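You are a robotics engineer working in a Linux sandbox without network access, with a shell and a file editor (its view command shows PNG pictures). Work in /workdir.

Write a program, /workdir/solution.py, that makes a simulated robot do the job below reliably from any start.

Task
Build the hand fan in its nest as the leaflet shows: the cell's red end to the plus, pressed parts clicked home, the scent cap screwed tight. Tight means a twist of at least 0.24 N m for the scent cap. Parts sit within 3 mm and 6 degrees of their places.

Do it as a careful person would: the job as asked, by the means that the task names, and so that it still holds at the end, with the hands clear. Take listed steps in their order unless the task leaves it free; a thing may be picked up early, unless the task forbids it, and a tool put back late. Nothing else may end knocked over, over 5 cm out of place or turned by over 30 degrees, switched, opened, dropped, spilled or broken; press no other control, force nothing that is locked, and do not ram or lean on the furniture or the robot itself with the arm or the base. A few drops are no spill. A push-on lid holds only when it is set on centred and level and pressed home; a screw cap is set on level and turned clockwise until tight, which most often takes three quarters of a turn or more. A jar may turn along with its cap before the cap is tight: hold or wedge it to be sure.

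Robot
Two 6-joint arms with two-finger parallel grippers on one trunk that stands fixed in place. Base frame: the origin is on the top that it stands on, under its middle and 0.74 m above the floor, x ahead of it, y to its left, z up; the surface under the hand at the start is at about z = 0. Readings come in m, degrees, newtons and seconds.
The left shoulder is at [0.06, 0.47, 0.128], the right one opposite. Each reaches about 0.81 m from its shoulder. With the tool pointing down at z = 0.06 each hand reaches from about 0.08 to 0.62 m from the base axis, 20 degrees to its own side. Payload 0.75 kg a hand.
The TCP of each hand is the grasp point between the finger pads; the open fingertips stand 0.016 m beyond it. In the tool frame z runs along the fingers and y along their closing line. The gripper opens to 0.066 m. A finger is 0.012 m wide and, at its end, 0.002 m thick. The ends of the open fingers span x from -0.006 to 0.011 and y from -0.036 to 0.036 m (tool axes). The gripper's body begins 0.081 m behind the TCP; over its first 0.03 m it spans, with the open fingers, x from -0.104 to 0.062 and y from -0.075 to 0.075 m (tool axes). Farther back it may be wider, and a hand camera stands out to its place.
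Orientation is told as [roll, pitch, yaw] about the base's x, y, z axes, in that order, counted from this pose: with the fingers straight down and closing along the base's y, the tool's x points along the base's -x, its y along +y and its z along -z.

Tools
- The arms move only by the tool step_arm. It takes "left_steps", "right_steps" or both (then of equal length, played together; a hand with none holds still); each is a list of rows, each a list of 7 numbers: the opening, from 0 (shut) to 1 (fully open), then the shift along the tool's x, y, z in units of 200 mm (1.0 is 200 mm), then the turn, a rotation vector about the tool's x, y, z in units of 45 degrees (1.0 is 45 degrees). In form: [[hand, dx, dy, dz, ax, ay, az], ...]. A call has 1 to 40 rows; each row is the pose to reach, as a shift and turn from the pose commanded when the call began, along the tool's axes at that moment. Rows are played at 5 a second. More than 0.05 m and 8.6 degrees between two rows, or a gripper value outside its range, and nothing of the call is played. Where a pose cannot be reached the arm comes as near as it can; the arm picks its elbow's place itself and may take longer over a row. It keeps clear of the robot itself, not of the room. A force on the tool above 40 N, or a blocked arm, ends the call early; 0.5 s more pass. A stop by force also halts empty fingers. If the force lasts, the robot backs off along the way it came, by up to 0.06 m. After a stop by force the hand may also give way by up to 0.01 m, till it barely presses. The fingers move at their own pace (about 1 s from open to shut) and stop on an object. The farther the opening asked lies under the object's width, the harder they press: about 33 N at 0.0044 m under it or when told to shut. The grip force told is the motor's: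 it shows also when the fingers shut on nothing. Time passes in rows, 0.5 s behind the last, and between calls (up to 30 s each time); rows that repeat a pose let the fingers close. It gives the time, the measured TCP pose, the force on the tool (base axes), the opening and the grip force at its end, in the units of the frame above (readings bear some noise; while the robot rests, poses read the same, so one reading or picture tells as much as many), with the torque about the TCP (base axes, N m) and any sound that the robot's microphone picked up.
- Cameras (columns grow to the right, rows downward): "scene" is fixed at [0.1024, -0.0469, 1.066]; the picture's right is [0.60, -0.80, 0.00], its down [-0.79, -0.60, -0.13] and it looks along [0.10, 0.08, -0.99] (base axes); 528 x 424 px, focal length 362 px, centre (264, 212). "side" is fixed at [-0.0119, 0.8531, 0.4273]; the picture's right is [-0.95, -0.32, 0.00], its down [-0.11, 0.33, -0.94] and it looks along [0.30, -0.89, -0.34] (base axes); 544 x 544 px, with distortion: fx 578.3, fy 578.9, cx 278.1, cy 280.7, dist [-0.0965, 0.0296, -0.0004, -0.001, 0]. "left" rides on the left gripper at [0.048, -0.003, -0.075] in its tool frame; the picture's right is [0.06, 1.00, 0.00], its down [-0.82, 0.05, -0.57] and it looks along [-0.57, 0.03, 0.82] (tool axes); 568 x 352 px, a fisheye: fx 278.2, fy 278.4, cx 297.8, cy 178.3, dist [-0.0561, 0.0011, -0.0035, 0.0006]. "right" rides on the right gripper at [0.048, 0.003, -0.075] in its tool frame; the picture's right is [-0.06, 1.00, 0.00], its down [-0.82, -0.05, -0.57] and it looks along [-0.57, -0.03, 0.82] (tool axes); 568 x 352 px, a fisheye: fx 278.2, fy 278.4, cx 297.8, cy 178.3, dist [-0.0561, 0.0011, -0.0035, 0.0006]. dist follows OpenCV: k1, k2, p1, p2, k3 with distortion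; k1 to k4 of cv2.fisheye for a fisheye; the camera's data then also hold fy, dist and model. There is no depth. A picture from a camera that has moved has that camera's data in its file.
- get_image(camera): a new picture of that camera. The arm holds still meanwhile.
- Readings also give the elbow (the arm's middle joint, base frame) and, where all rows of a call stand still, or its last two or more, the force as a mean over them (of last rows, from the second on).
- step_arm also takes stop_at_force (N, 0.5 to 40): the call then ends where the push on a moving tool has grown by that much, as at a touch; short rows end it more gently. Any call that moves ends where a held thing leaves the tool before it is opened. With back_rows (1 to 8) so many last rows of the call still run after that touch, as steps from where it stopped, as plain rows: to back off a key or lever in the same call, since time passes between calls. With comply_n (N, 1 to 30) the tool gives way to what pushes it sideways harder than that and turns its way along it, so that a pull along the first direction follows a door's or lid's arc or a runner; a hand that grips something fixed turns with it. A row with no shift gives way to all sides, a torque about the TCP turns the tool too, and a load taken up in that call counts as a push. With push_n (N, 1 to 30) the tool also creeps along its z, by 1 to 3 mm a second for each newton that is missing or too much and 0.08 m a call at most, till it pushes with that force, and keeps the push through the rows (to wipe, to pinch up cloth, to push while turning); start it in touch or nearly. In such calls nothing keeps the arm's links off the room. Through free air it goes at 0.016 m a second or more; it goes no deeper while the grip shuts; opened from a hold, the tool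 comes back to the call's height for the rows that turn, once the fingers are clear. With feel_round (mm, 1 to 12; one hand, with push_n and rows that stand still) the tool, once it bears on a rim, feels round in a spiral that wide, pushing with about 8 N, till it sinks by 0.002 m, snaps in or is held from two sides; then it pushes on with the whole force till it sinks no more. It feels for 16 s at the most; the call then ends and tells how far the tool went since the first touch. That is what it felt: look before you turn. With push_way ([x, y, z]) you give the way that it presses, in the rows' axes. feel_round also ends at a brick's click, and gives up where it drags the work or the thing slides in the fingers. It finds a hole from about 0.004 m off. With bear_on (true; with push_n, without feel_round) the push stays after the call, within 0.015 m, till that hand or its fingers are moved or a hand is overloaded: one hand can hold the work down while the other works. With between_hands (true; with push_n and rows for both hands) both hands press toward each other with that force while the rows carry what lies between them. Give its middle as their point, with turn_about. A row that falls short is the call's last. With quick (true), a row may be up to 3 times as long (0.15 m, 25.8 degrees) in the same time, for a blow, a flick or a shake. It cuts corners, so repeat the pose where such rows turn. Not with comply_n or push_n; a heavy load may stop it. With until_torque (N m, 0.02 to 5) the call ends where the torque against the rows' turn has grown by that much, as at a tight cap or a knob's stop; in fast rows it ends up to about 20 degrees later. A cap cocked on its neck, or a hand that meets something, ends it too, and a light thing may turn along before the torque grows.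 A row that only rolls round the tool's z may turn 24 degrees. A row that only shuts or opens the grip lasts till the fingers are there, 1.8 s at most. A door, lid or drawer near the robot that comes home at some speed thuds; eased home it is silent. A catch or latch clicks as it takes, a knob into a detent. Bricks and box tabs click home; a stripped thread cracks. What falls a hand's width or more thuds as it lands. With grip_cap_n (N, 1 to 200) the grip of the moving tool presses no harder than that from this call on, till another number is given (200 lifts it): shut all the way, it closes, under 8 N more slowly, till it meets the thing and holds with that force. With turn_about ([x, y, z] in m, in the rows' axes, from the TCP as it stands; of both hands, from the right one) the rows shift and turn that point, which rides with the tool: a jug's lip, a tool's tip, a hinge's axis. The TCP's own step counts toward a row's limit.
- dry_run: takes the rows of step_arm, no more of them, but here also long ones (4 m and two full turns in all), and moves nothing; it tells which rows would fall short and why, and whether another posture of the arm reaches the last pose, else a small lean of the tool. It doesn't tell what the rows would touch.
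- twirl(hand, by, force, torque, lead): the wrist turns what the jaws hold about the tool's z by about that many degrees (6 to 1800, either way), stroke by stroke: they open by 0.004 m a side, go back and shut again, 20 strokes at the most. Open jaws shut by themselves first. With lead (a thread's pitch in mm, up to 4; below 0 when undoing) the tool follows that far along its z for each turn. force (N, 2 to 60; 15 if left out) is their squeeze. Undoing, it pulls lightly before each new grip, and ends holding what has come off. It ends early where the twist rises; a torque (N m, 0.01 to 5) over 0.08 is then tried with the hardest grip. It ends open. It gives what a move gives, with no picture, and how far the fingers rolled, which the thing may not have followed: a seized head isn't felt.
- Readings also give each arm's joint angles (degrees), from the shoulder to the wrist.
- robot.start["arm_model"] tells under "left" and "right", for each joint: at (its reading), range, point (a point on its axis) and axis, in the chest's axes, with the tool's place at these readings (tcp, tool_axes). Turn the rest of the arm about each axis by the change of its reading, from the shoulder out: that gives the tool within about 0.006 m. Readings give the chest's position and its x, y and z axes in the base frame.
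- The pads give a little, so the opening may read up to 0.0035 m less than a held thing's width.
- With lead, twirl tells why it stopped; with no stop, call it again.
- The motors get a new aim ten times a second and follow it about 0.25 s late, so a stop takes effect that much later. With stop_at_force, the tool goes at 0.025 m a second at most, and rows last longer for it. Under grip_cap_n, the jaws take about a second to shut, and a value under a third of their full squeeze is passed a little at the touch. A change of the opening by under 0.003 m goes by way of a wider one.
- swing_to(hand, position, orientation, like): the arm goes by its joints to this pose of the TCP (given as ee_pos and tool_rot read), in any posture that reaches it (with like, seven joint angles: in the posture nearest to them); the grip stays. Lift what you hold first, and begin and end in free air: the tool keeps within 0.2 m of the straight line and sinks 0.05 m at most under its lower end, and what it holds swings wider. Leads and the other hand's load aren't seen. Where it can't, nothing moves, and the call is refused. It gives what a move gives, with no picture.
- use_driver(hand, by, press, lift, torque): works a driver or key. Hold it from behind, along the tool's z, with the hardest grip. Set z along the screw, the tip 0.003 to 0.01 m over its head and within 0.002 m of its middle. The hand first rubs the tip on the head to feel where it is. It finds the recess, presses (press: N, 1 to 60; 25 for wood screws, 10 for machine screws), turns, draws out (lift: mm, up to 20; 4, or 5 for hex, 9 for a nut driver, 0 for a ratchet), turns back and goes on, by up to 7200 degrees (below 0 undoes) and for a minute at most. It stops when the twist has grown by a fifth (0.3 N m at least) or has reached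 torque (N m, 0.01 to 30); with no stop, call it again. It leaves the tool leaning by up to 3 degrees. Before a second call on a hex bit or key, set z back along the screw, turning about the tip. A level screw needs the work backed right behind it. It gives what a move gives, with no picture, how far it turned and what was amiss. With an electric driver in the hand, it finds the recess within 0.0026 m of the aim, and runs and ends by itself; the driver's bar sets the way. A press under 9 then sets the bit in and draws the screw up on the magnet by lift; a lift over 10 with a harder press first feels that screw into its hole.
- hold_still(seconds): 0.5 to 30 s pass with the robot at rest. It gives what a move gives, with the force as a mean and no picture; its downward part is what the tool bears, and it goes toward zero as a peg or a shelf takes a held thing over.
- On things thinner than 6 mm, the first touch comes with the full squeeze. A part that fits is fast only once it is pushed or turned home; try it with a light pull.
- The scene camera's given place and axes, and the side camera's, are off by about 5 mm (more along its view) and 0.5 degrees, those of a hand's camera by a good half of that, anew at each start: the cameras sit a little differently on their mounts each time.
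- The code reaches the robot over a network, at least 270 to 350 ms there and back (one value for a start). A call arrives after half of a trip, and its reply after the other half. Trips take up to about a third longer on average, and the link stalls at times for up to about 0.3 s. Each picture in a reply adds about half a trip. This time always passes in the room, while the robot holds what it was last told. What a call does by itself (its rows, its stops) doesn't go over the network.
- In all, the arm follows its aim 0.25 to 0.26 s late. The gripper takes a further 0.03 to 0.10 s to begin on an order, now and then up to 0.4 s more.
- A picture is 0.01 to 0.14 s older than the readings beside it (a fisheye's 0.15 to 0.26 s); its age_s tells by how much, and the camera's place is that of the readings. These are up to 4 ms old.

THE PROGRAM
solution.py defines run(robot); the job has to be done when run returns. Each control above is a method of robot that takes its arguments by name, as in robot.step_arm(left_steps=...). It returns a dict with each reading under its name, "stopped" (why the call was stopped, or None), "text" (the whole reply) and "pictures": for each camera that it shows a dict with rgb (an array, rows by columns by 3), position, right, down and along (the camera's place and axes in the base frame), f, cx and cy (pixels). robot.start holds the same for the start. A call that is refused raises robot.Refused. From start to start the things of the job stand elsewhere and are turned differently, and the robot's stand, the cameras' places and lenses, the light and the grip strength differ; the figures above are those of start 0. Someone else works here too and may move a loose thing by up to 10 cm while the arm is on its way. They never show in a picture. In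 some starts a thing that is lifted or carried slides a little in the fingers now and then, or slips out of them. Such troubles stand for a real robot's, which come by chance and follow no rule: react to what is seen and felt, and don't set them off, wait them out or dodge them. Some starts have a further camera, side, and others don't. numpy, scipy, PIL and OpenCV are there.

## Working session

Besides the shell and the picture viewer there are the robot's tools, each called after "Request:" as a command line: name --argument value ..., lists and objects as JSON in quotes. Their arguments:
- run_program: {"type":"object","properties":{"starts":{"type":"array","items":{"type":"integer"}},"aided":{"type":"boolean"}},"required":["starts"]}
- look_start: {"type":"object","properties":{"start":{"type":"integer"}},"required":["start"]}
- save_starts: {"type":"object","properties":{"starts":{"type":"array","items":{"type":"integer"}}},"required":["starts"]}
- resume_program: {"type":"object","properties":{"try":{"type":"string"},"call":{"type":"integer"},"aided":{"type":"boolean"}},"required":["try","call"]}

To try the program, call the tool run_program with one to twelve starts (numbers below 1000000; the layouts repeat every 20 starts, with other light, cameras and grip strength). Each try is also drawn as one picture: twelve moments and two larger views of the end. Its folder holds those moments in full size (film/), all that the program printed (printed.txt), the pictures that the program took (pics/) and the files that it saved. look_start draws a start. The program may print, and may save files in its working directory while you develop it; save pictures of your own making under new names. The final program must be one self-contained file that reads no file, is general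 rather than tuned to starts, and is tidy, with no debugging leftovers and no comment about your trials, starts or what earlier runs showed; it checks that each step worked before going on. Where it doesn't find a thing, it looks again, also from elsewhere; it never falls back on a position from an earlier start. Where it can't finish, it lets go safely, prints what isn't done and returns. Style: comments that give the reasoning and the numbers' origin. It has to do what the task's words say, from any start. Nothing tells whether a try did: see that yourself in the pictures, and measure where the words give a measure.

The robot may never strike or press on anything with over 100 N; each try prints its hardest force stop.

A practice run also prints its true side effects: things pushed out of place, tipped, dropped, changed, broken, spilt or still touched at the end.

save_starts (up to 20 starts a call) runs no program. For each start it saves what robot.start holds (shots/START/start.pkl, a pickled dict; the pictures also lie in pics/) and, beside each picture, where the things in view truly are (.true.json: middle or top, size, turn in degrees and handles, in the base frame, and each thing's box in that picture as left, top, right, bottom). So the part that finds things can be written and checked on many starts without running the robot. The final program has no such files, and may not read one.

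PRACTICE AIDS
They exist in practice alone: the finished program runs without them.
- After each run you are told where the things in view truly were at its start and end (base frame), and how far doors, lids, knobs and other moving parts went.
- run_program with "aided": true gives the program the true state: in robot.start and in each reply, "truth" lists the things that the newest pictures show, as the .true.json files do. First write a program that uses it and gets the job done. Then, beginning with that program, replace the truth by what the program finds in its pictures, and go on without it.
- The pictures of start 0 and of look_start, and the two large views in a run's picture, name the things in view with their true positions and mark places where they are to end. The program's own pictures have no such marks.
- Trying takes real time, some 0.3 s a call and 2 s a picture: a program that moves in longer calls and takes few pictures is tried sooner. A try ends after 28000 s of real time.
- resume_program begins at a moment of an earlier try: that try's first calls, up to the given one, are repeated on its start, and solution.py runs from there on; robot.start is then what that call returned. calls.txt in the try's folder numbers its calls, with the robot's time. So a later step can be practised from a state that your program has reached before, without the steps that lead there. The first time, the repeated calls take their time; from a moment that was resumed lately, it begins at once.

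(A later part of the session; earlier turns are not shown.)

Request:
run_program --starts '[208,209,210,211,212,213,214,215,216,217,218,219]'

```text
start 208: the program ran to its end; ended at 1340 s after 959 calls; force stops 0; side effects: none; picture: runs/073_start208/film.png
truly, at the start (base frame, m): front shell middle [0.229, 0.051, 0.017], turned -66.0 degrees; power key middle [0.314, 0.157, 0.006], turned 55.0 degrees; speed board middle [0.38, 0.188, 0.014], turned -86.0 degrees; scent pad middle [0.249, -0.237, 0.005], turned -33.0 degrees; motor middle [0.354, 0.087, 0.014], turned -84.0 degrees; five-blade impeller middle [0.229, 0.184, 0.008], turned 97.0 degrees; short cell middle [0.422, 0.04, 0.009], turned -137.0 degrees; handle cover middle [0.275, -0.331, 0.01], turned 49.0 degrees; speed wheel middle [0.229, -0.155, 0.006], turned -53.0 degrees; back grille middle [0.518, -0.376, 0.015], turned 120.0 degrees; scent cap middle [0.154, -0.105, 0.007], turned -164.0 degrees; short cell rest middle [0.32, -0.175, 0.004], turned 0.0 degrees; hand fan leaflet middle [0.589, -0.06, 0.133], turned -90.0 degrees; three-blade propeller middle [0.384, -0.469, 0.01], turned -70.0 degrees; speed knob middle [0.28, -0.5, 0.007], turned -90.0 degrees
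truly, at the end (base frame, m): front shell middle [0.347, -0.059, 0.027], turned -89.0 degrees; power key middle [0.344, -0.06, 0.028], turned -20.0 degrees; speed board middle [0.344, -0.059, 0.049], turned -90.0 degrees; scent pad middle [0.4, -0.059, 0.068], turned -73.0 degrees; motor middle [0.4, -0.059, 0.03], turned -103.0 degrees; five-blade impeller middle [0.4, -0.06, 0.042], turned -28.0 degrees; short cell middle [0.294, -0.06, 0.038], turned -90.0 degrees; handle cover middle [0.311, -0.06, 0.045], turned -89.0 degrees; speed wheel middle [0.344, -0.059, 0.061], turned -53.0 degrees; back grille middle [0.4, -0.059, 0.053], turned 57.0 degrees; scent cap middle [0.4, -0.059, 0.07], turned 134.0 degrees; speed knob middle [0.28, -0.5, 0.007], turned -90.0 degrees; three-blade propeller middle [0.384, -0.469, 0.01], turned -70.0 degrees; battery lid middle [0.275, -0.585, 0.009], turned -88.0 degrees; long cell middle [0.255, -0.695, 0.013], turned -90.0 degrees; back guard middle [0.415, -0.645, 0.022], turned -90.0 degrees
fitting the handle cover: it is no longer where it was
The scent cap has taken a twist of 0.31 N m.
The fan is built.

start 209: the program ran to its end; ended at 1325 s after 934 calls; force stops 0; side effects: none; picture: runs/073_start209/film.png
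truly, at the start (base frame, m): front shell middle [0.146, 0.288, 0.017], turned -159.0 degrees; power key middle [0.172, 0.159, 0.006], turned 163.0 degrees; speed board middle [0.425, 0.206, 0.014], turned 32.0 degrees; scent pad middle [0.129, -0.226, 0.005], turned 64.0 degrees; motor middle [0.331, 0.216, 0.014], turned -30.0 degrees; five-blade impeller middle [0.189, 0.045, 0.008], turned -148.0 degrees; short cell middle [0.24, -0.128, 0.009], turned 74.0 degrees; handle cover middle [0.33, -0.175, 0.01], turned -93.0 degrees; speed wheel middle [0.132, -0.057, 0.006], turned 111.0 degrees; back grille middle [0.312, -0.291, 0.015], turned 87.0 degrees; scent cap middle [0.169, -0.358, 0.007], turned -110.0 degrees; hand fan leaflet middle [0.489, -0.06, 0.133], turned -90.0 degrees; short cell rest middle [0.22, -0.175, 0.004], turned 0.0 degrees; three-blade propeller middle [0.284, -0.469, 0.01], turned -70.0 degrees
truly, at the end (base frame, m): front shell middle [0.248, -0.059, 0.027], turned -90.0 degrees; power key middle [0.244, -0.059, 0.028], turned 62.0 degrees; speed board middle [0.244, -0.06, 0.049], turned -89.0 degrees; scent pad middle [0.3, -0.059, 0.068], turned 25.0 degrees; motor middle [0.3, -0.059, 0.03], turned -49.0 degrees; five-blade impeller middle [0.3, -0.058, 0.042], turned -166.0 degrees; short cell middle [0.194, -0.06, 0.038], turned -89.0 degrees; handle cover middle [0.211, -0.06, 0.045], turned -90.0 degrees; speed wheel middle [0.244, -0.06, 0.061], turned 171.0 degrees; back grille middle [0.3, -0.059, 0.053], turned 85.0 degrees; scent cap middle [0.3, -0.059, 0.07], turned -130.0 degrees; three-blade propeller middle [0.284, -0.469, 0.01], turned -70.0 degrees; speed knob middle [0.18, -0.5, 0.007], turned -90.0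 degrees; battery lid middle [0.175, -0.585, 0.009], turned -88.0 degrees; back guard middle [0.315, -0.645, 0.022], turned -90.0 degrees; long cell middle [0.195, -0.695, 0.013], turned -90.0 degrees
fitting the short cell: the hand does not get to it
The scent cap has taken a twist of 0.32 N m.
The fan is built.

start 210: the program ran to its end; ended at 1174 s after 861 calls; force stops 0; side effects: none; picture: runs/073_start210/film.png
truly, at the start (base frame, m): front shell middle [0.171, 0.016, 0.017], turned -13.0 degrees; power key middle [0.16, 0.33, 0.006], turned 157.0 degrees; speed board middle [0.243, 0.241, 0.014], turned -33.0 degrees; scent pad middle [0.562, -0.242, 0.005], turned -135.0 degrees; motor middle [0.348, 0.208, 0.014], turned 173.0 degrees; five-blade impeller middle [0.497, 0.367, 0.008], turned 66.0 degrees; short cell middle [0.328, -0.139, 0.009], turned -30.0 degrees; handle cover middle [0.415, -0.05, 0.01], turned -95.0 degrees; speed wheel middle [0.177, -0.275, 0.006], turned 179.0 degrees; back grille middle [0.427, -0.167, 0.015], turned -67.0 degrees; scent cap middle [0.426, -0.262, 0.007], turned -134.0 degrees; short cell rest middle [0.32, -0.075, 0.004], turned 0.0 degrees; hand fan leaflet middle [0.589, 0.04, 0.133], turned -90.0 degrees; three-blade propeller middle [0.384, -0.369, 0.01], turned -70.0 degrees; speed knob middle [0.28, -0.4, 0.007], turned -90.0 degrees; battery lid middle [0.275, -0.485, 0.009], turned -88.0 degrees
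truly, at the end (base frame, m): front shell middle [0.347, 0.04, 0.027], turned -90.0 degrees; power key middle [0.344, 0.041, 0.028], turned 34.0 degrees; speed board middle [0.344, 0.04, 0.049], turned -89.0 degrees; scent pad middle [0.4, 0.041, 0.068], turned 20.0 degrees; motor middle [0.4, 0.04, 0.03], turned 152.0 degrees; five-blade impeller middle [0.4, 0.04, 0.042], turned 29.0 degrees; short cell middle [0.294, 0.041, 0.038], turned -90.0 degrees; handle cover middle [0.311, 0.04, 0.045], turned -90.0 degrees; speed wheel middle [0.344, 0.04, 0.061], turned -139.0 degrees; back grille middle [0.4, 0.04, 0.053], turned -51.0 degrees; scent cap middle [0.4, 0.04, 0.07], turned -92.0 degrees; battery lid middle [0.275, -0.485, 0.009], turned -88.0 degrees; speed knob middle [0.28, -0.4, 0.007], turned -90.0 degrees; three-blade propeller middle [0.384, -0.369, 0.01], turned -70.0 degrees; long cell middle [0.255, -0.595, 0.013], turned -90.0 degrees; long cell middle [0.295, -0.595, 0.013], turned -90.0 degrees
The scent cap has taken a twist of 0.35 N m.
The fan is built.

start 211: the program ran to its end; ended at 1146 s after 903 calls; force stops 0; side effects: none; picture: runs/073_start211/film.png
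truly, at the start (base frame, m): front shell middle [0.272, 0.038, 0.017], turned -86.0 degrees; power key middle [0.299, 0.216, 0.006], turned 131.0 degrees; speed board middle [0.092, 0.101, 0.014], turned -153.0 degrees; scent pad middle [0.349, -0.367, 0.005], turned -68.0 degrees; motor middle [0.409, 0.24, 0.014], turned 99.0 degrees; five-blade impeller middle [0.126, 0.213, 0.008], turned 112.0 degrees; short cell middle [0.077, -0.095, 0.009], turned 132.0 degrees; handle cover middle [0.326, -0.184, 0.01], turned -82.0 degrees; speed wheel middle [0.087, 0.025, 0.006], turned 130.0 degrees; back grille middle [0.262, -0.332, 0.015], turned -70.0 degrees; scent cap middle [0.117, -0.259, 0.007], turned 151.0 degrees; hand fan leaflet middle [0.489, -0.06, 0.133], turned -90.0 degrees; short cell rest middle [0.22, -0.175, 0.004], turned 0.0 degrees; three-blade propeller middle [0.284, -0.469, 0.01], turned -70.0 degrees; speed knob middle [0.18, -0.5, 0.007], turned -90.0 degrees
truly, at the end (base frame, m): front shell middle [0.248, -0.06, 0.027], turned -90.0 degrees; power key middle [0.244, -0.06, 0.028], turned -10.0 degrees; speed board middle [0.244, -0.06, 0.049], turned -90.0 degrees; scent pad middle [0.3, -0.06, 0.068], turned -49.0 degrees; motor middle [0.3, -0.061, 0.03], turned 61.0 degrees; five-blade impeller middle [0.301, -0.06, 0.042], turned 121.0 degrees; handle cover middle [0.211, -0.06, 0.045], turned -90.0 degrees; speed wheel middle [0.244, -0.06, 0.061], turned 132.0 degrees; back grille middle [0.3, -0.061, 0.053], turned -73.0 degrees; scent cap middle [0.3, -0.061, 0.07], turned 108.0 degrees; three-blade propeller middle [0.284, -0.469, 0.01], turned -70.0 degrees; speed knob middle [0.18, -0.5, 0.007], turned -90.0 degrees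; battery lid middle [0.175, -0.585, 0.009], turned -88.0 degrees; back guard middle [0.315, -0.645, 0.022], turned -90.0 degrees; long cell middle [0.195, -0.695, 0.013], turned -90.0 degrees; long cell middle [0.155, -0.695, 0.013], turned -90.0 degrees
fitting the five-blade impeller: stopped in row 7 (left hand): the held thing left the tool; the commanded pose is now the measured one
fitting the speed wheel: it has slid in the fingers
The scent cap has taken a twist of 0.35 N m.
The fan is built.

start 212: the program ran to its end; ended at 1161 s after 863 calls; force stops 0; side effects: none; picture: runs/073_start212/film.png
truly, at the start (base frame, m): front shell middle [0.268, 0.056, 0.017], turned -49.0 degrees; power key middle [0.323, -0.169, 0.006], turned -84.0 degrees; speed board middle [0.136, 0.215, 0.014], turned 147.0 degrees; scent pad middle [0.2, -0.14, 0.005], turned -158.0 degrees; motor middle [0.228, 0.197, 0.014], turned 114.0 degrees; five-blade impeller middle [0.372, 0.246, 0.008], turned -68.0 degrees; short cell middle [0.28, -0.129, 0.009], turned -81.0 degrees; handle cover middle [0.324, -0.248, 0.01], turned 87.0 degrees; speed wheel middle [0.245, -0.273, 0.006], turned 176.0 degrees; back grille middle [0.351, -0.332, 0.015], turned -102.0 degrees; scent cap middle [0.23, -0.324, 0.007], turned 164.0 degrees; short cell rest middle [0.27, -0.175, 0.004], turned 0.0 degrees; hand fan leaflet middle [0.544, -0.046, 0.133], turned -90.0 degrees; three-blade propeller middle [0.334, -0.469, 0.01], turned -70.0 degrees; speed knob middle [0.23, -0.5, 0.007], turned -90.0 degrees; battery lid middle [0.225, -0.585, 0.009], turned -88.0 degrees
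truly, at the end (base frame, m): front shell middle [0.297, -0.06, 0.027], turned -90.0 degrees; power key middle [0.293, -0.06, 0.028], turned -125.0 degrees; speed board middle [0.293, -0.059, 0.049], turned -90.0 degrees; scent pad middle [0.349, -0.059, 0.068], turned 163.0 degrees; motor middle [0.349, -0.059, 0.03], turned 114.0 degrees; five-blade impeller middle [0.349, -0.059, 0.042], turned -98.0 degrees; short cell middle [0.243, -0.06, 0.038], turned -90.0 degrees; handle cover middle [0.26, -0.06, 0.045], turned -90.0 degrees; speed wheel middle [0.293, -0.059, 0.061], turned -163.0 degrees; back grille middle [0.349, -0.059, 0.053], turned -116.0 degrees; scent cap middle [0.349, -0.059, 0.07], turned 156.0 degrees; speed knob middle [0.23, -0.5, 0.007], turned -90.0 degrees; three-blade propeller middle [0.334, -0.469, 0.01], turned -70.0 degrees; battery lid middle [0.225, -0.585, 0.009], turned -88.0 degrees; back guard middle [0.365, -0.645, 0.022], turned -90.0 degrees; long cell middle [0.245, -0.695, 0.013], turned -90.0 degrees
The scent cap has taken a twist of 0.27 N m.
The fan is built.

start 213: the program ran to its end; ended at 2065 s after 1599 calls; force stops 0; side effects: none; picture: runs/073_start213/film.png
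truly, at the start (base frame, m): front shell middle [0.34, 0.445, 0.017], turned -99.0 degrees; power key middle [0.433, -0.028, 0.006], turned -40.0 degrees; speed board middle [0.344, 0.295, 0.014], turned 111.0 degrees; scent pad middle [0.211, -0.083, 0.005], turned -122.0 degrees; motor middle [0.191, 0.221, 0.014], turned 98.0 degrees; five-blade impeller middle [0.421, 0.15, 0.008], turned 124.0 degrees; short cell middle [0.248, 0.016, 0.009], turned -131.0 degrees; handle cover middle [0.461, -0.115, 0.01], turned -111.0 degrees; speed wheel middle [0.272, -0.12, 0.006], turned -18.0 degrees; back grille middle [0.285, -0.311, 0.015], turned 42.0 degrees; scent cap middle [0.398, -0.266, 0.007], turned -73.0 degrees; short cell rest middle [0.37, -0.075, 0.004], turned 0.0 degrees; hand fan leaflet middle [0.639, 0.04, 0.133], turned -90.0 degrees; three-blade propeller middle [0.434, -0.369, 0.01], turned -70.0 degrees; speed knob middle [0.33, -0.4, 0.007], turned -90.0 degrees
truly, at the end (base frame, m): front shell middle [0.39, 0.104, 0.021], turned -94.0 degrees; power key middle [0.386, 0.104, 0.022], turned 4.0 degrees; speed board middle [0.384, 0.112, 0.04], turned -95.0 degrees; scent pad middle [0.211, -0.083, 0.005], turned -122.0 degrees; motor middle [0.442, 0.104, 0.031], turned 110.0 degrees; five-blade impeller middle [0.441, 0.109, 0.043], turned 120.0 degrees; short cell middle [0.336, 0.108, 0.023], turned -94.0 degrees; handle cover middle [0.352, 0.11, 0.032], turned -94.0 degrees; speed wheel middle [0.257, -0.003, 0.006], turned -23.0 degrees; back grille middle [0.285, -0.311, 0.015], turned 42.0 degrees; scent cap middle [0.398, -0.266, 0.007], turned -73.0 degrees; battery lid middle [0.325, -0.485, 0.009], turned -88.0 degrees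; speed knob middle [0.33, -0.4, 0.007], turned -90.0 degrees; long cell middle [0.305, -0.595, 0.013], turned -90.0 degrees; long cell middle [0.345, -0.595, 0.013], turned -90.0 degrees; long cell rest middle [0.325, -0.595, 0.004], turned -90.0 degrees
fitting the motor: it is no longer where it was
fitting the handle cover: the work is not as it should be
fitting the speed wheel: the work is not as it should be
fitting the speed wheel: the work is not as it should be
fitting the speed wheel: the work is not as it should be
fitting the speed wheel: the work is not as it should be
fitting the speed wheel: the work is not as it should be
fitting the speed wheel: the work is not as it should be
fitting the speed wheel: the work is not as it should be
fitting the speed wheel: the work is not as it should be
fitting the speed wheel: the work is not as it should be
fitting the speed wheel: the work is not as it should be
fitting the speed wheel: the work is not as it should be
Not done: fitting the speed wheel, fitting the back grille, fitting the scent pad, fitting the scent cap, tightening the scent cap

start 214: the program ran to its end; ended at 1213 s after 849 calls; force stops 0; side effects: none; picture: runs/073_start214/film.png
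truly, at the start (base frame, m): front shell middle [0.444, 0.393, 0.017], turned 103.0 degrees; power key middle [0.266, -0.028, 0.006], turned 39.0 degrees; speed board middle [0.189, 0.206, 0.014], turned 161.0 degrees; scent pad middle [0.249, -0.148, 0.005], turned -61.0 degrees; motor middle [0.294, 0.113, 0.014], turned 84.0 degrees; five-blade impeller middle [0.306, 0.233, 0.008], turned -7.0 degrees; short cell middle [0.232, -0.238, 0.009], turned 54.0 degrees; handle cover middle [0.441, -0.217, 0.01], turned 151.0 degrees; speed wheel middle [0.352, -0.156, 0.006], turned -177.0 degrees; back grille middle [0.184, -0.064, 0.015], turned 57.0 degrees; scent cap middle [0.177, -0.149, 0.007], turned 19.0 degrees; short cell rest middle [0.32, -0.075, 0.004], turned 0.0 degrees; hand fan leaflet middle [0.583, 0.078, 0.133], turned -90.0 degrees; three-blade propeller middle [0.384, -0.369, 0.01], turned -70.0 degrees; speed knob middle [0.28, -0.4, 0.007], turned -90.0 degrees; battery lid middle [0.275, -0.485, 0.009], turned -88.0 degrees
truly, at the end (base frame, m): front shell middle [0.348, 0.04, 0.027], turned -90.0 degrees; power key middle [0.345, 0.04, 0.028], turned 122.0 degrees; speed board middle [0.345, 0.04, 0.049], turned -90.0 degrees; scent pad middle [0.401, 0.041, 0.068], turned -95.0 degrees; motor middle [0.401, 0.04, 0.03], turned 44.0 degrees; five-blade impeller middle [0.401, 0.04, 0.042], turned -22.0 degrees; short cell middle [0.295, 0.04, 0.038], turned -90.0 degrees; handle cover middle [0.312, 0.04, 0.045], turned -90.0 degrees; speed wheel middle [0.345, 0.04, 0.061], turned -158.0 degrees; back grille middle [0.401, 0.04, 0.053], turned 27.0 degrees; scent cap middle [0.401, 0.04, 0.07], turned -6.0 degrees; battery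 lid middle [0.275, -0.485, 0.009], turned -88.0 degrees; speed knob middle [0.28, -0.4, 0.007], turned -90.0 degrees; long cell middle [0.255, -0.595, 0.013], turned -90.0 degrees; three-blade propeller middle [0.384, -0.369, 0.01], turned -70.0 degrees; long cell middle [0.295, -0.595, 0.013], turned -90.0 degrees
fitting the back grille: it is no longer where it was
The scent cap has taken a twist of 0.30 N m.
The fan is built.

start 215: the program ran to its end; ended at 1264 s after 921 calls; force stops 0; side effects: none; picture: runs/073_start215/film.png
truly, at the start (base frame, m): front shell middle [0.32, 0.095, 0.017], turned -36.0 degrees; power key middle [0.27, 0.212, 0.006], turned -85.0 degrees; speed board middle [0.334, 0.229, 0.014], turned 168.0 degrees; scent pad middle [0.349, -0.328, 0.005], turned 137.0 degrees; motor middle [0.111, -0.044, 0.014], turned -64.0 degrees; five-blade impeller middle [0.108, 0.143, 0.008], turned 25.0 degrees; short cell middle [0.182, -0.169, 0.009], turned 162.0 degrees; handle cover middle [0.2, -0.324, 0.01], turned 127.0 degrees; speed wheel middle [0.409, -0.25, 0.006], turned -21.0 degrees; back grille middle [0.369, -0.168, 0.015], turned -145.0 degrees; scent cap middle [0.326, -0.269, 0.007], turned -151.0 degrees; hand fan leaflet middle [0.542, -0.041, 0.133], turned -91.0 degrees; short cell rest middle [0.27, -0.175, 0.004], turned 0.0 degrees; three-blade propeller middle [0.334, -0.469, 0.01], turned -70.0 degrees; speed knob middle [0.23, -0.5, 0.007], turned -90.0 degrees; battery lid middle [0.225, -0.585, 0.009], turned -88.0 degrees
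truly, at the end (base frame, m): front shell middle [0.298, -0.06, 0.027], turned -90.0 degrees; power key middle [0.294, -0.06, 0.028], turned -147.0 degrees; speed board middle [0.294, -0.061, 0.049], turned -90.0 degrees; scent pad middle [0.35, -0.061, 0.068], turned 149.0 degrees; motor middle [0.35, -0.061, 0.03], turned -25.0 degrees; five-blade impeller middle [0.35, -0.061, 0.042], turned 17.0 degrees; short cell middle [0.244, -0.06, 0.037], turned -90.0 degrees; handle cover middle [0.261, -0.06, 0.045], turned -90.0 degrees; speed wheel middle [0.294, -0.061, 0.061], turned -102.0 degrees; back grille middle [0.35, -0.061, 0.053], turned -156.0 degrees; scent cap middle [0.35, -0.061, 0.07], turned -154.0 degrees; speed knob middle [0.23, -0.5, 0.007], turned -90.0 degrees; three-blade propeller middle [0.334, -0.469, 0.01], turned -70.0 degrees; battery lid middle [0.225, -0.585, 0.009], turned -88.0 degrees; back guard middle [0.365, -0.645, 0.022], turned -90.0 degrees; long cell middle [0.245, -0.695, 0.013], turned -90.0 degrees
The scent cap has taken a twist of 0.29 N m.
The fan is built.

start 216: the program ran to its end; ended at 1236 s after 943 calls; force stops 0; side effects: none; picture: runs/073_start216/film.png
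truly, at the start (base frame, m): front shell middle [0.331, 0.041, 0.017], turned -21.0 degrees; power key middle [0.304, -0.23, 0.006], turned 112.0 degrees; speed board middle [0.454, 0.165, 0.014], turned 165.0 degrees; scent pad middle [0.467, -0.311, 0.005], turned -22.0 degrees; motor middle [0.459, 0.048, 0.014], turned -146.0 degrees; five-blade impeller middle [0.494, 0.251, 0.008], turned -115.0 degrees; short cell middle [0.268, -0.347, 0.009], turned 22.0 degrees; handle cover middle [0.465, -0.22, 0.01], turned 1.0 degrees; speed wheel middle [0.345, -0.326, 0.006], turned 114.0 degrees; back grille middle [0.476, -0.393, 0.015], turned 178.0 degrees; scent cap middle [0.21, -0.143, 0.007], turned -158.0 degrees; short cell rest middle [0.37, -0.225, 0.004], turned 0.0 degrees; hand fan leaflet middle [0.633, -0.099, 0.133], turned -89.0 degrees; three-blade propeller middle [0.434, -0.519, 0.01], turned -70.0 degrees; speed knob middle [0.33, -0.55, 0.007], turned -90.0 degrees; battery lid middle [0.325, -0.635, 0.009], turned -88.0 degrees
truly, at the end (base frame, m): front shell middle [0.397, -0.11, 0.027], turned -90.0 degrees; power key middle [0.393, -0.11, 0.028], turned 73.0 degrees; speed board middle [0.393, -0.11, 0.049], turned -90.0 degrees; scent pad middle [0.449, -0.109, 0.068], turned -31.0 degrees; motor middle [0.449, -0.11, 0.03], turned 175.0 degrees; five-blade impeller middle [0.448, -0.11, 0.042], turned -87.0 degrees; short cell middle [0.343, -0.11, 0.037], turned -90.0 degrees; handle cover middle [0.36, -0.11, 0.045], turned -90.0 degrees; speed wheel middle [0.393, -0.11, 0.061], turned 135.0 degrees; back grille middle [0.449, -0.11, 0.053], turned 127.0 degrees; scent cap middle [0.449, -0.11, 0.07], turned 157.0 degrees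; speed knob middle [0.33, -0.55, 0.007], turned -90.0 degrees; three-blade propeller middle [0.434, -0.519, 0.01], turned -70.0 degrees; battery lid middle [0.325, -0.635, 0.009], turned -88.0 degrees; short cell rest middle [0.37, -0.225, 0.004], turned 0.0 degrees; long cell middle [0.305, -0.745, 0.013], turned -90.0 degrees
fitting the front shell: it is no longer where it was
The scent cap has taken a twist of 0.28 N m.
The fan is built.

start 217: the program ran to its end; ended at 1170 s after 854 calls; force stops 0; side effects: none; picture: runs/073_start217/film.png
truly, at the start (base frame, m): front shell middle [0.308, 0.052, 0.017], turned -93.0 degrees; power key middle [0.261, 0.153, 0.006], turned -51.0 degrees; speed board middle [0.178, 0.093, 0.014], turned -43.0 degrees; scent pad middle [0.263, -0.377, 0.005], turned 125.0 degrees; motor middle [0.46, 0.173, 0.014], turned 29.0 degrees; five-blade impeller middle [0.318, 0.227, 0.008], turned 97.0 degrees; short cell middle [0.299, -0.246, 0.009], turned -123.0 degrees; handle cover middle [0.417, -0.156, 0.01], turned -79.0 degrees; speed wheel middle [0.199, -0.083, 0.006], turned 9.0 degrees; back grille middle [0.088, -0.189, 0.015], turned 7.0 degrees; scent cap middle [0.221, -0.249, 0.007], turned -30.0 degrees; short cell rest middle [0.32, -0.175, 0.004], turned 0.0 degrees; hand fan leaflet middle [0.589, -0.06, 0.133], turned -90.0 degrees; three-blade propeller middle [0.384, -0.469, 0.01], turned -70.0 degrees; speed knob middle [0.28, -0.5, 0.007], turned -90.0 degrees
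truly, at the end (base frame, m): front shell middle [0.347, -0.06, 0.027], turned -90.0 degrees; power key middle [0.343, -0.06, 0.028], turned -123.0 degrees; speed board middle [0.343, -0.06, 0.049], turned -89.0 degrees; scent pad middle [0.399, -0.06, 0.068], turned 7.0 degrees; motor middle [0.399, -0.06, 0.03], turned -71.0 degrees; five-blade impeller middle [0.399, -0.06, 0.042], turned -21.0 degrees; short cell middle [0.293, -0.06, 0.037], turned -89.0 degrees; handle cover middle [0.31, -0.06, 0.045], turned -90.0 degrees; speed wheel middle [0.343, -0.06, 0.061], turned 8.0 degrees; back grille middle [0.399, -0.06, 0.053], turned -133.0 degrees; scent cap middle [0.399, -0.06, 0.07], turned -27.0 degrees; speed knob middle [0.28, -0.5, 0.007], turned -90.0 degrees; battery lid middle [0.275, -0.585, 0.009], turned -88.0 degrees; three-blade propeller middle [0.384, -0.469, 0.01], turned -70.0 degrees; long cell middle [0.255, -0.695, 0.013], turned -90.0 degrees; long cell middle [0.295, -0.695, 0.013], turned -90.0 degrees
The scent cap has taken a twist of 0.34 N m.
The fan is built.

start 218: the program ran to its end; ended at 1057 s after 818 calls; force stops 0; side effects: none; picture: runs/073_start218/film.png
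truly, at the start (base frame, m): front shell middle [0.293, -0.006, 0.017], turned -85.0 degrees; power key middle [0.409, -0.054, 0.006], turned -76.0 degrees; speed board middle [0.376, 0.072, 0.014], turned 107.0 degrees; scent pad middle [0.11, -0.331, 0.005], turned -26.0 degrees; motor middle [0.305, 0.087, 0.014], turned 91.0 degrees; five-blade impeller middle [0.136, 0.013, 0.008], turned -81.0 degrees; short cell middle [0.137, -0.122, 0.009], turned 90.0 degrees; handle cover middle [0.437, -0.407, 0.01], turned 89.0 degrees; speed wheel middle [0.181, -0.218, 0.006], turned -94.0 degrees; back grille middle [0.319, -0.366, 0.015], turned -6.0 degrees; scent cap middle [0.21, -0.446, 0.007], turned 70.0 degrees; hand fan leaflet middle [0.536, -0.143, 0.133], turned -91.0 degrees; three-blade propeller middle [0.334, -0.519, 0.01], turned -70.0 degrees; short cell rest middle [0.27, -0.225, 0.004], turned 0.0 degrees; speed knob middle [0.23, -0.55, 0.007], turned -90.0 degrees; battery lid middle [0.225, -0.635, 0.009], turned -88.0 degrees
truly, at the end (base frame, m): front shell middle [0.297, -0.11, 0.027], turned -90.0 degrees; power key middle [0.293, -0.11, 0.028], turned -119.0 degrees; speed board middle [0.293, -0.109, 0.049], turned -90.0 degrees; scent pad middle [0.349, -0.109, 0.068], turned -73.0 degrees; motor middle [0.349, -0.109, 0.03], turned 72.0 degrees; five-blade impeller middle [0.349, -0.109, 0.042], turned -115.0 degrees; short cell middle [0.243, -0.11, 0.038], turned -89.0 degrees; handle cover middle [0.26, -0.11, 0.045], turned -90.0 degrees; speed wheel middle [0.293, -0.109, 0.061], turned -115.0 degrees; back grille middle [0.349, -0.109, 0.053], turned 5.0 degrees; scent cap middle [0.349, -0.109, 0.07], turned 79.0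 degrees; three-blade propeller middle [0.334, -0.519, 0.01], turned -70.0 degrees; speed knob middle [0.23, -0.55, 0.007], turned -90.0 degrees; battery lid middle [0.225, -0.635, 0.009], turned -88.0 degrees; short cell rest middle [0.27, -0.225, 0.004], turned 0.0 degrees; back guard middle [0.365, -0.695, 0.022], turned -90.0 degrees
The scent cap has taken a twist of 0.38 N m.
The fan is built.

start 219: the program ran to its end; ended at 1286 s after 919 calls; force stops 0; side effects: none; picture: runs/073_start219/film.png
truly, at the start (base frame, m): front shell middle [0.227, 0.171, 0.017], turned -60.0 degrees; power key middle [0.384, 0.361, 0.006], turned -100.0 degrees; speed board middle [0.245, 0.371, 0.014], turned -101.0 degrees; scent pad middle [0.218, -0.011, 0.005], turned 130.0 degrees; motor middle [0.08, 0.186, 0.014], turned 94.0 degrees; five-blade impeller middle [0.486, 0.358, 0.008], turned 88.0 degrees; short cell middle [0.145, -0.258, 0.009], turned -47.0 degrees; handle cover middle [0.37, -0.022, 0.01], turned -61.0 degrees; speed wheel middle [0.213, -0.138, 0.006], turned 82.0 degrees; back grille middle [0.123, 0.014, 0.015], turned 157.0 degrees; scent cap middle [0.123, -0.134, 0.007], turned -2.0 degrees; short cell rest middle [0.27, -0.025, 0.004], turned 0.0 degrees; hand fan leaflet middle [0.542, 0.091, 0.133], turned -91.0 degrees; three-blade propeller middle [0.334, -0.319, 0.01], turned -70.0 degrees; speed knob middle [0.23, -0.35, 0.007], turned -90.0 degrees
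truly, at the end (base frame, m): front shell middle [0.298, 0.091, 0.027], turned -90.0 degrees; power key middle [0.294, 0.091, 0.028], turned -78.0 degrees; speed board middle [0.294, 0.091, 0.049], turned -89.0 degrees; scent pad middle [0.351, 0.091, 0.068], turned 84.0 degrees; motor middle [0.35, 0.091, 0.03], turned 117.0 degrees; five-blade impeller middle [0.351, 0.091, 0.042], turned 110.0 degrees; short cell middle [0.244, 0.09, 0.038], turned -90.0 degrees; handle cover middle [0.261, 0.09, 0.045], turned -90.0 degrees; speed wheel middle [0.294, 0.091, 0.061], turned -136.0 degrees; back grille middle [0.35, 0.091, 0.053], turned 155.0 degrees; scent cap middle [0.35, 0.091, 0.07], turned 26.0 degrees; battery lid middle [0.225, -0.435, 0.009], turned -88.0 degrees; long cell middle [0.245, -0.545, 0.013], turned -90.0 degrees; speed knob middle [0.23, -0.35, 0.007], turned -90.0 degrees; long cell middle [0.205, -0.545, 0.013], turned -90.0 degrees; long cell rest middle [0.225, -0.545, 0.004], turned -90.0 degrees
fitting the front shell: stopped in row 1 (left hand): the held thing left the tool; the commanded pose is now the measured one
The scent cap has taken a twist of 0.35 N m.
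The fan is built.
```

```bash
cd /workdir; ls runs | tail -15; ls runs/073_start213; cat runs/073_start213/printed.txt | tail -20; tail -80 runs/073_start213/notes.txt
```

```text
070_start207
071_start173
072_start173
073_start208
073_start209
073_start210
073_start211
073_start212
073_start213
073_start214
073_start215
073_start216
073_start217
073_start218
073_start219
calls.txt
film
film.png
notes.txt
pics
printed.txt
solution.py
state_done-1.pkl
state_done0.pkl
state_done1.pkl
state_done2.pkl
state_done3.pkl
state_done4.pkl
state_done5.pkl
state_done6.pkl
views.pkl
fitting the motor: it is no longer where it was
fitting the handle cover: the work is not as it should be
fitting the speed wheel: the work is not as it should be
fitting the speed wheel: the work is not as it should be
fitting the speed wheel: the work is not as it should be
fitting the speed wheel: the work is not as it should be
fitting the speed wheel: the work is not as it should be
fitting the speed wheel: the work is not as it should be
fitting the speed wheel: the work is not as it should be
fitting the speed wheel: the work is not as it should be
fitting the speed wheel: the work is not as it should be
fitting the speed wheel: the work is not as it should be
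fitting the speed wheel: the work is not as it should be
Not done: fitting the speed wheel, fitting the back grille, fitting the scent pad, fitting the scent cap, tightening the scent cap
   found speed wheel (array([260.9 ,  -2.76]), 1)
      back grille merit 0.65 [ 285.  -312.5] [0.95 0.89]
   found back grille (array([ 285.09, -312.08]), 0)
      scent pad merit 0.82 [210.53 -82.12] [0.94 0.9 ]
   found scent pad (array([211.17, -80.97]), 0)
      scent cap merit 0.93 [ 397.5 -267.5] [1. 1.]
   found scent cap (array([ 397.4 , -268.04]), 0)
  plan 0.44860582961447865 0.44858674438784757
## speed wheel left True lean 10 [396.99  39.77  58.  ]
  v277 l speed wheel sup 0.90 n 83 [ 0.1   0.16 -0.49  0.19 -0.07 -0.05]
  v278 l speed wheel sup 0.86 n 83 [ 0.39 -0.01  0.34  0.15  0.2   0.18]
  miss [-0.25  1.42 -0.21] width 16.9 22.3
  v279 l speed wheel held sup 0.98 n 41 [ 0.27 -0.42  0.38  0.17 -0.13  0.  ]
  v280 l speed wheel held sup 0.90 n 41 [-0.1   0.18  0.3  -0.08 -0.03 -0.  ]
  v281 l speed wheel held sup 0.88 n 41 [ 0.19 -0.25 -0.24 -0.26 -0.22 -0.  ]
  v282 l work sup 0.16 n 373 [ 0.96 -1.23  0.73 -0.04  0.13  0.2 ]
      ~ 1280 None [-0.27 -2.36 -0.35] [-1.1 -0.4 -5.1] [-0.01  0.02  0.04  0.16 -0.16  0.15]
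!! fitting the speed wheel the work is not as it should be   None
  down 0.022508733562911942
      speed wheel merit 0.88 [257.51  -2.58] [0.81 0.9 ]
   found speed wheel (array([261.38,  -2.6 ]), 0)
      back grille merit 0.69 [ 285. -310.] [0.89 0.88]
   found back grille (array([ 285.09, -312.08]), 0)
      scent pad merit 0.74 [209.76 -81.89] [0.87 0.86]
   found scent pad (array([211.17, -80.97]), 0)
      scent cap merit 0.95 [ 397.5 -267.5] [1. 1.]
   found scent cap (array([ 397.4 , -268.04]), 0)
  plan 0.4486037644328335 0.44858674438784757
## speed wheel left True lean 10 [396.99  39.77  58.  ]
  v299 l speed wheel sup 0.96 n 84 [-1.36  1.05 -0.2   0.21 -0.   -0.2 ]
  v300 l speed wheel sup 0.92 n 83 [0.37 0.1  0.08 0.29 0.27 0.18]
  miss [1.81 0.   0.64] width 17.1 21.9
  v301 l speed wheel held sup 1.00 n 38 [ 0.14 -0.25  0.38 -0.03 -0.22  0.  ]
  v302 l speed wheel held sup 0.97 n 39 [-0.06  0.24  0.25  0.14 -0.18  0.  ]
  v303 l speed wheel held sup 0.90 n 39 [ 0.19 -0.22 -0.22 -0.14 -0.31 -0.  ]
  v304 l work sup 0.16 n 403 [ 1.72 -0.9   2.47 -0.28  0.36  0.28]
      ~ 1372 None [ 0.7  -0.17 -0.37] [-0.2 -0.9 -4.6] [ 0.06  0.06  0.01  0.19 -0.05  0.09]
!! fitting the speed wheel the work is not as it should be   None
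  down -0.14216874213394348
      speed wheel merit 0.84 [257.49  -2.55] [0.82 0.87]
   found speed wheel (array([260.39,  -1.47]), 0)
      back grille merit 0.60 [ 285. -310.] [0.92 0.9 ]
   found back grille (array([ 285.09, -312.08]), 0)
      scent pad merit 0.82 [210.59 -82.42] [0.88 0.88]
   found scent pad (array([211.17, -80.97]), 0)
      scent cap merit 0.91 [ 397.5 -267.5] [0.99 1.  ]
   found scent cap (array([ 397.4 , -268.04]), 0)
  plan 0.44859997185811135 0.44858674438784757
## speed wheel left True lean 10 [396.99  39.77  58.  ]
  v321 l speed wheel sup 0.92 n 83 [ 0.11 -1.95 -0.71  0.1   0.15 -0.15]
  v322 l speed wheel sup 0.98 n 83 [ 0.17  0.28  0.32  0.28  0.22 -0.  ]
  miss [-1.14  0.54 -0.95] width 16.9 22.4
  v323 l speed wheel held sup 0.93 n 41 [ 0.7  -1.15  0.68 -0.04 -0.    0.  ]
  v324 l speed wheel held sup 0.82 n 39 [-0.15  0.17  0.41 -0.18 -0.09  0.  ]
  v325 l speed wheel held sup 0.77 n 39 [ 0.21 -0.3  -0.31 -0.16 -0.1  -0.  ]
  v326 l work sup 0.09 n 406 [ 0.55 -0.55 -0.81  0.18 -0.29 -0.44]
      ~ 1473 None [-0.75 -1.17  1.04] [-0.4  1.  -4.1] [-0.18  0.07  0.03  0.11 -0.2   0.11]
!! fitting the speed wheel the work is not as it should be   None
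  down -0.018214422376757966
      speed wheel merit 0.88 [257.49  -5.06] [0.81 0.86]
   found speed wheel (array([260.67,  -3.14]), 0)
      back grille merit 0.64 [ 285. -310.] [0.94 0.89]
   found back grille (array([ 285.09, -312.08]), 0)
      scent pad merit 0.74 [210.49 -82.14] [0.97 0.87]
   found scent pad (array([211.17, -80.97]), 0)
      scent cap merit 0.92 [ 397.5 -267.5] [1. 1.]
   found scent cap (array([ 397.4 , -268.04]), 0)
  plan 0.44860116580292225 0.44858674438784757
## speed wheel left True lean 10 [396.99  39.77  58.  ]
  v343 l speed wheel sup 0.89 n 83 [-0.3  -0.11 -0.31  0.08  0.23  0.01]
  v344 l speed wheel sup 0.93 n 83 [0.13 0.42 0.19 0.39 0.06 0.02]
  miss [-0.34 -0.21  0.23] width 17.1 22.6
  v345 l speed wheel held sup 1.00 n 39 [-0.26  0.38  0.02  0.14 -0.12  0.  ]
  v346 l speed wheel held sup 0.87 n 39 [-0.08  0.18  0.23  0.05 -0.03 -0.  ]
  v347 l speed wheel held sup 0.90 n 39 [ 0.18 -0.31 -0.29 -0.16 -0.22 -0.  ]
  v348 l work sup 0.16 n 385 [-0.11 -1.13  1.54  0.02  0.13  0.19]
      ~ 1570 None [ 0.17 -0.24  0.13] [-0.4 -0.6 -4.1] [ 0.12  0.05 -0.01  0.13  0.09  0.15]
!! fitting the speed wheel the work is not as it should be   None
  down -0.04323412251557812
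cpu 68.349736055
```

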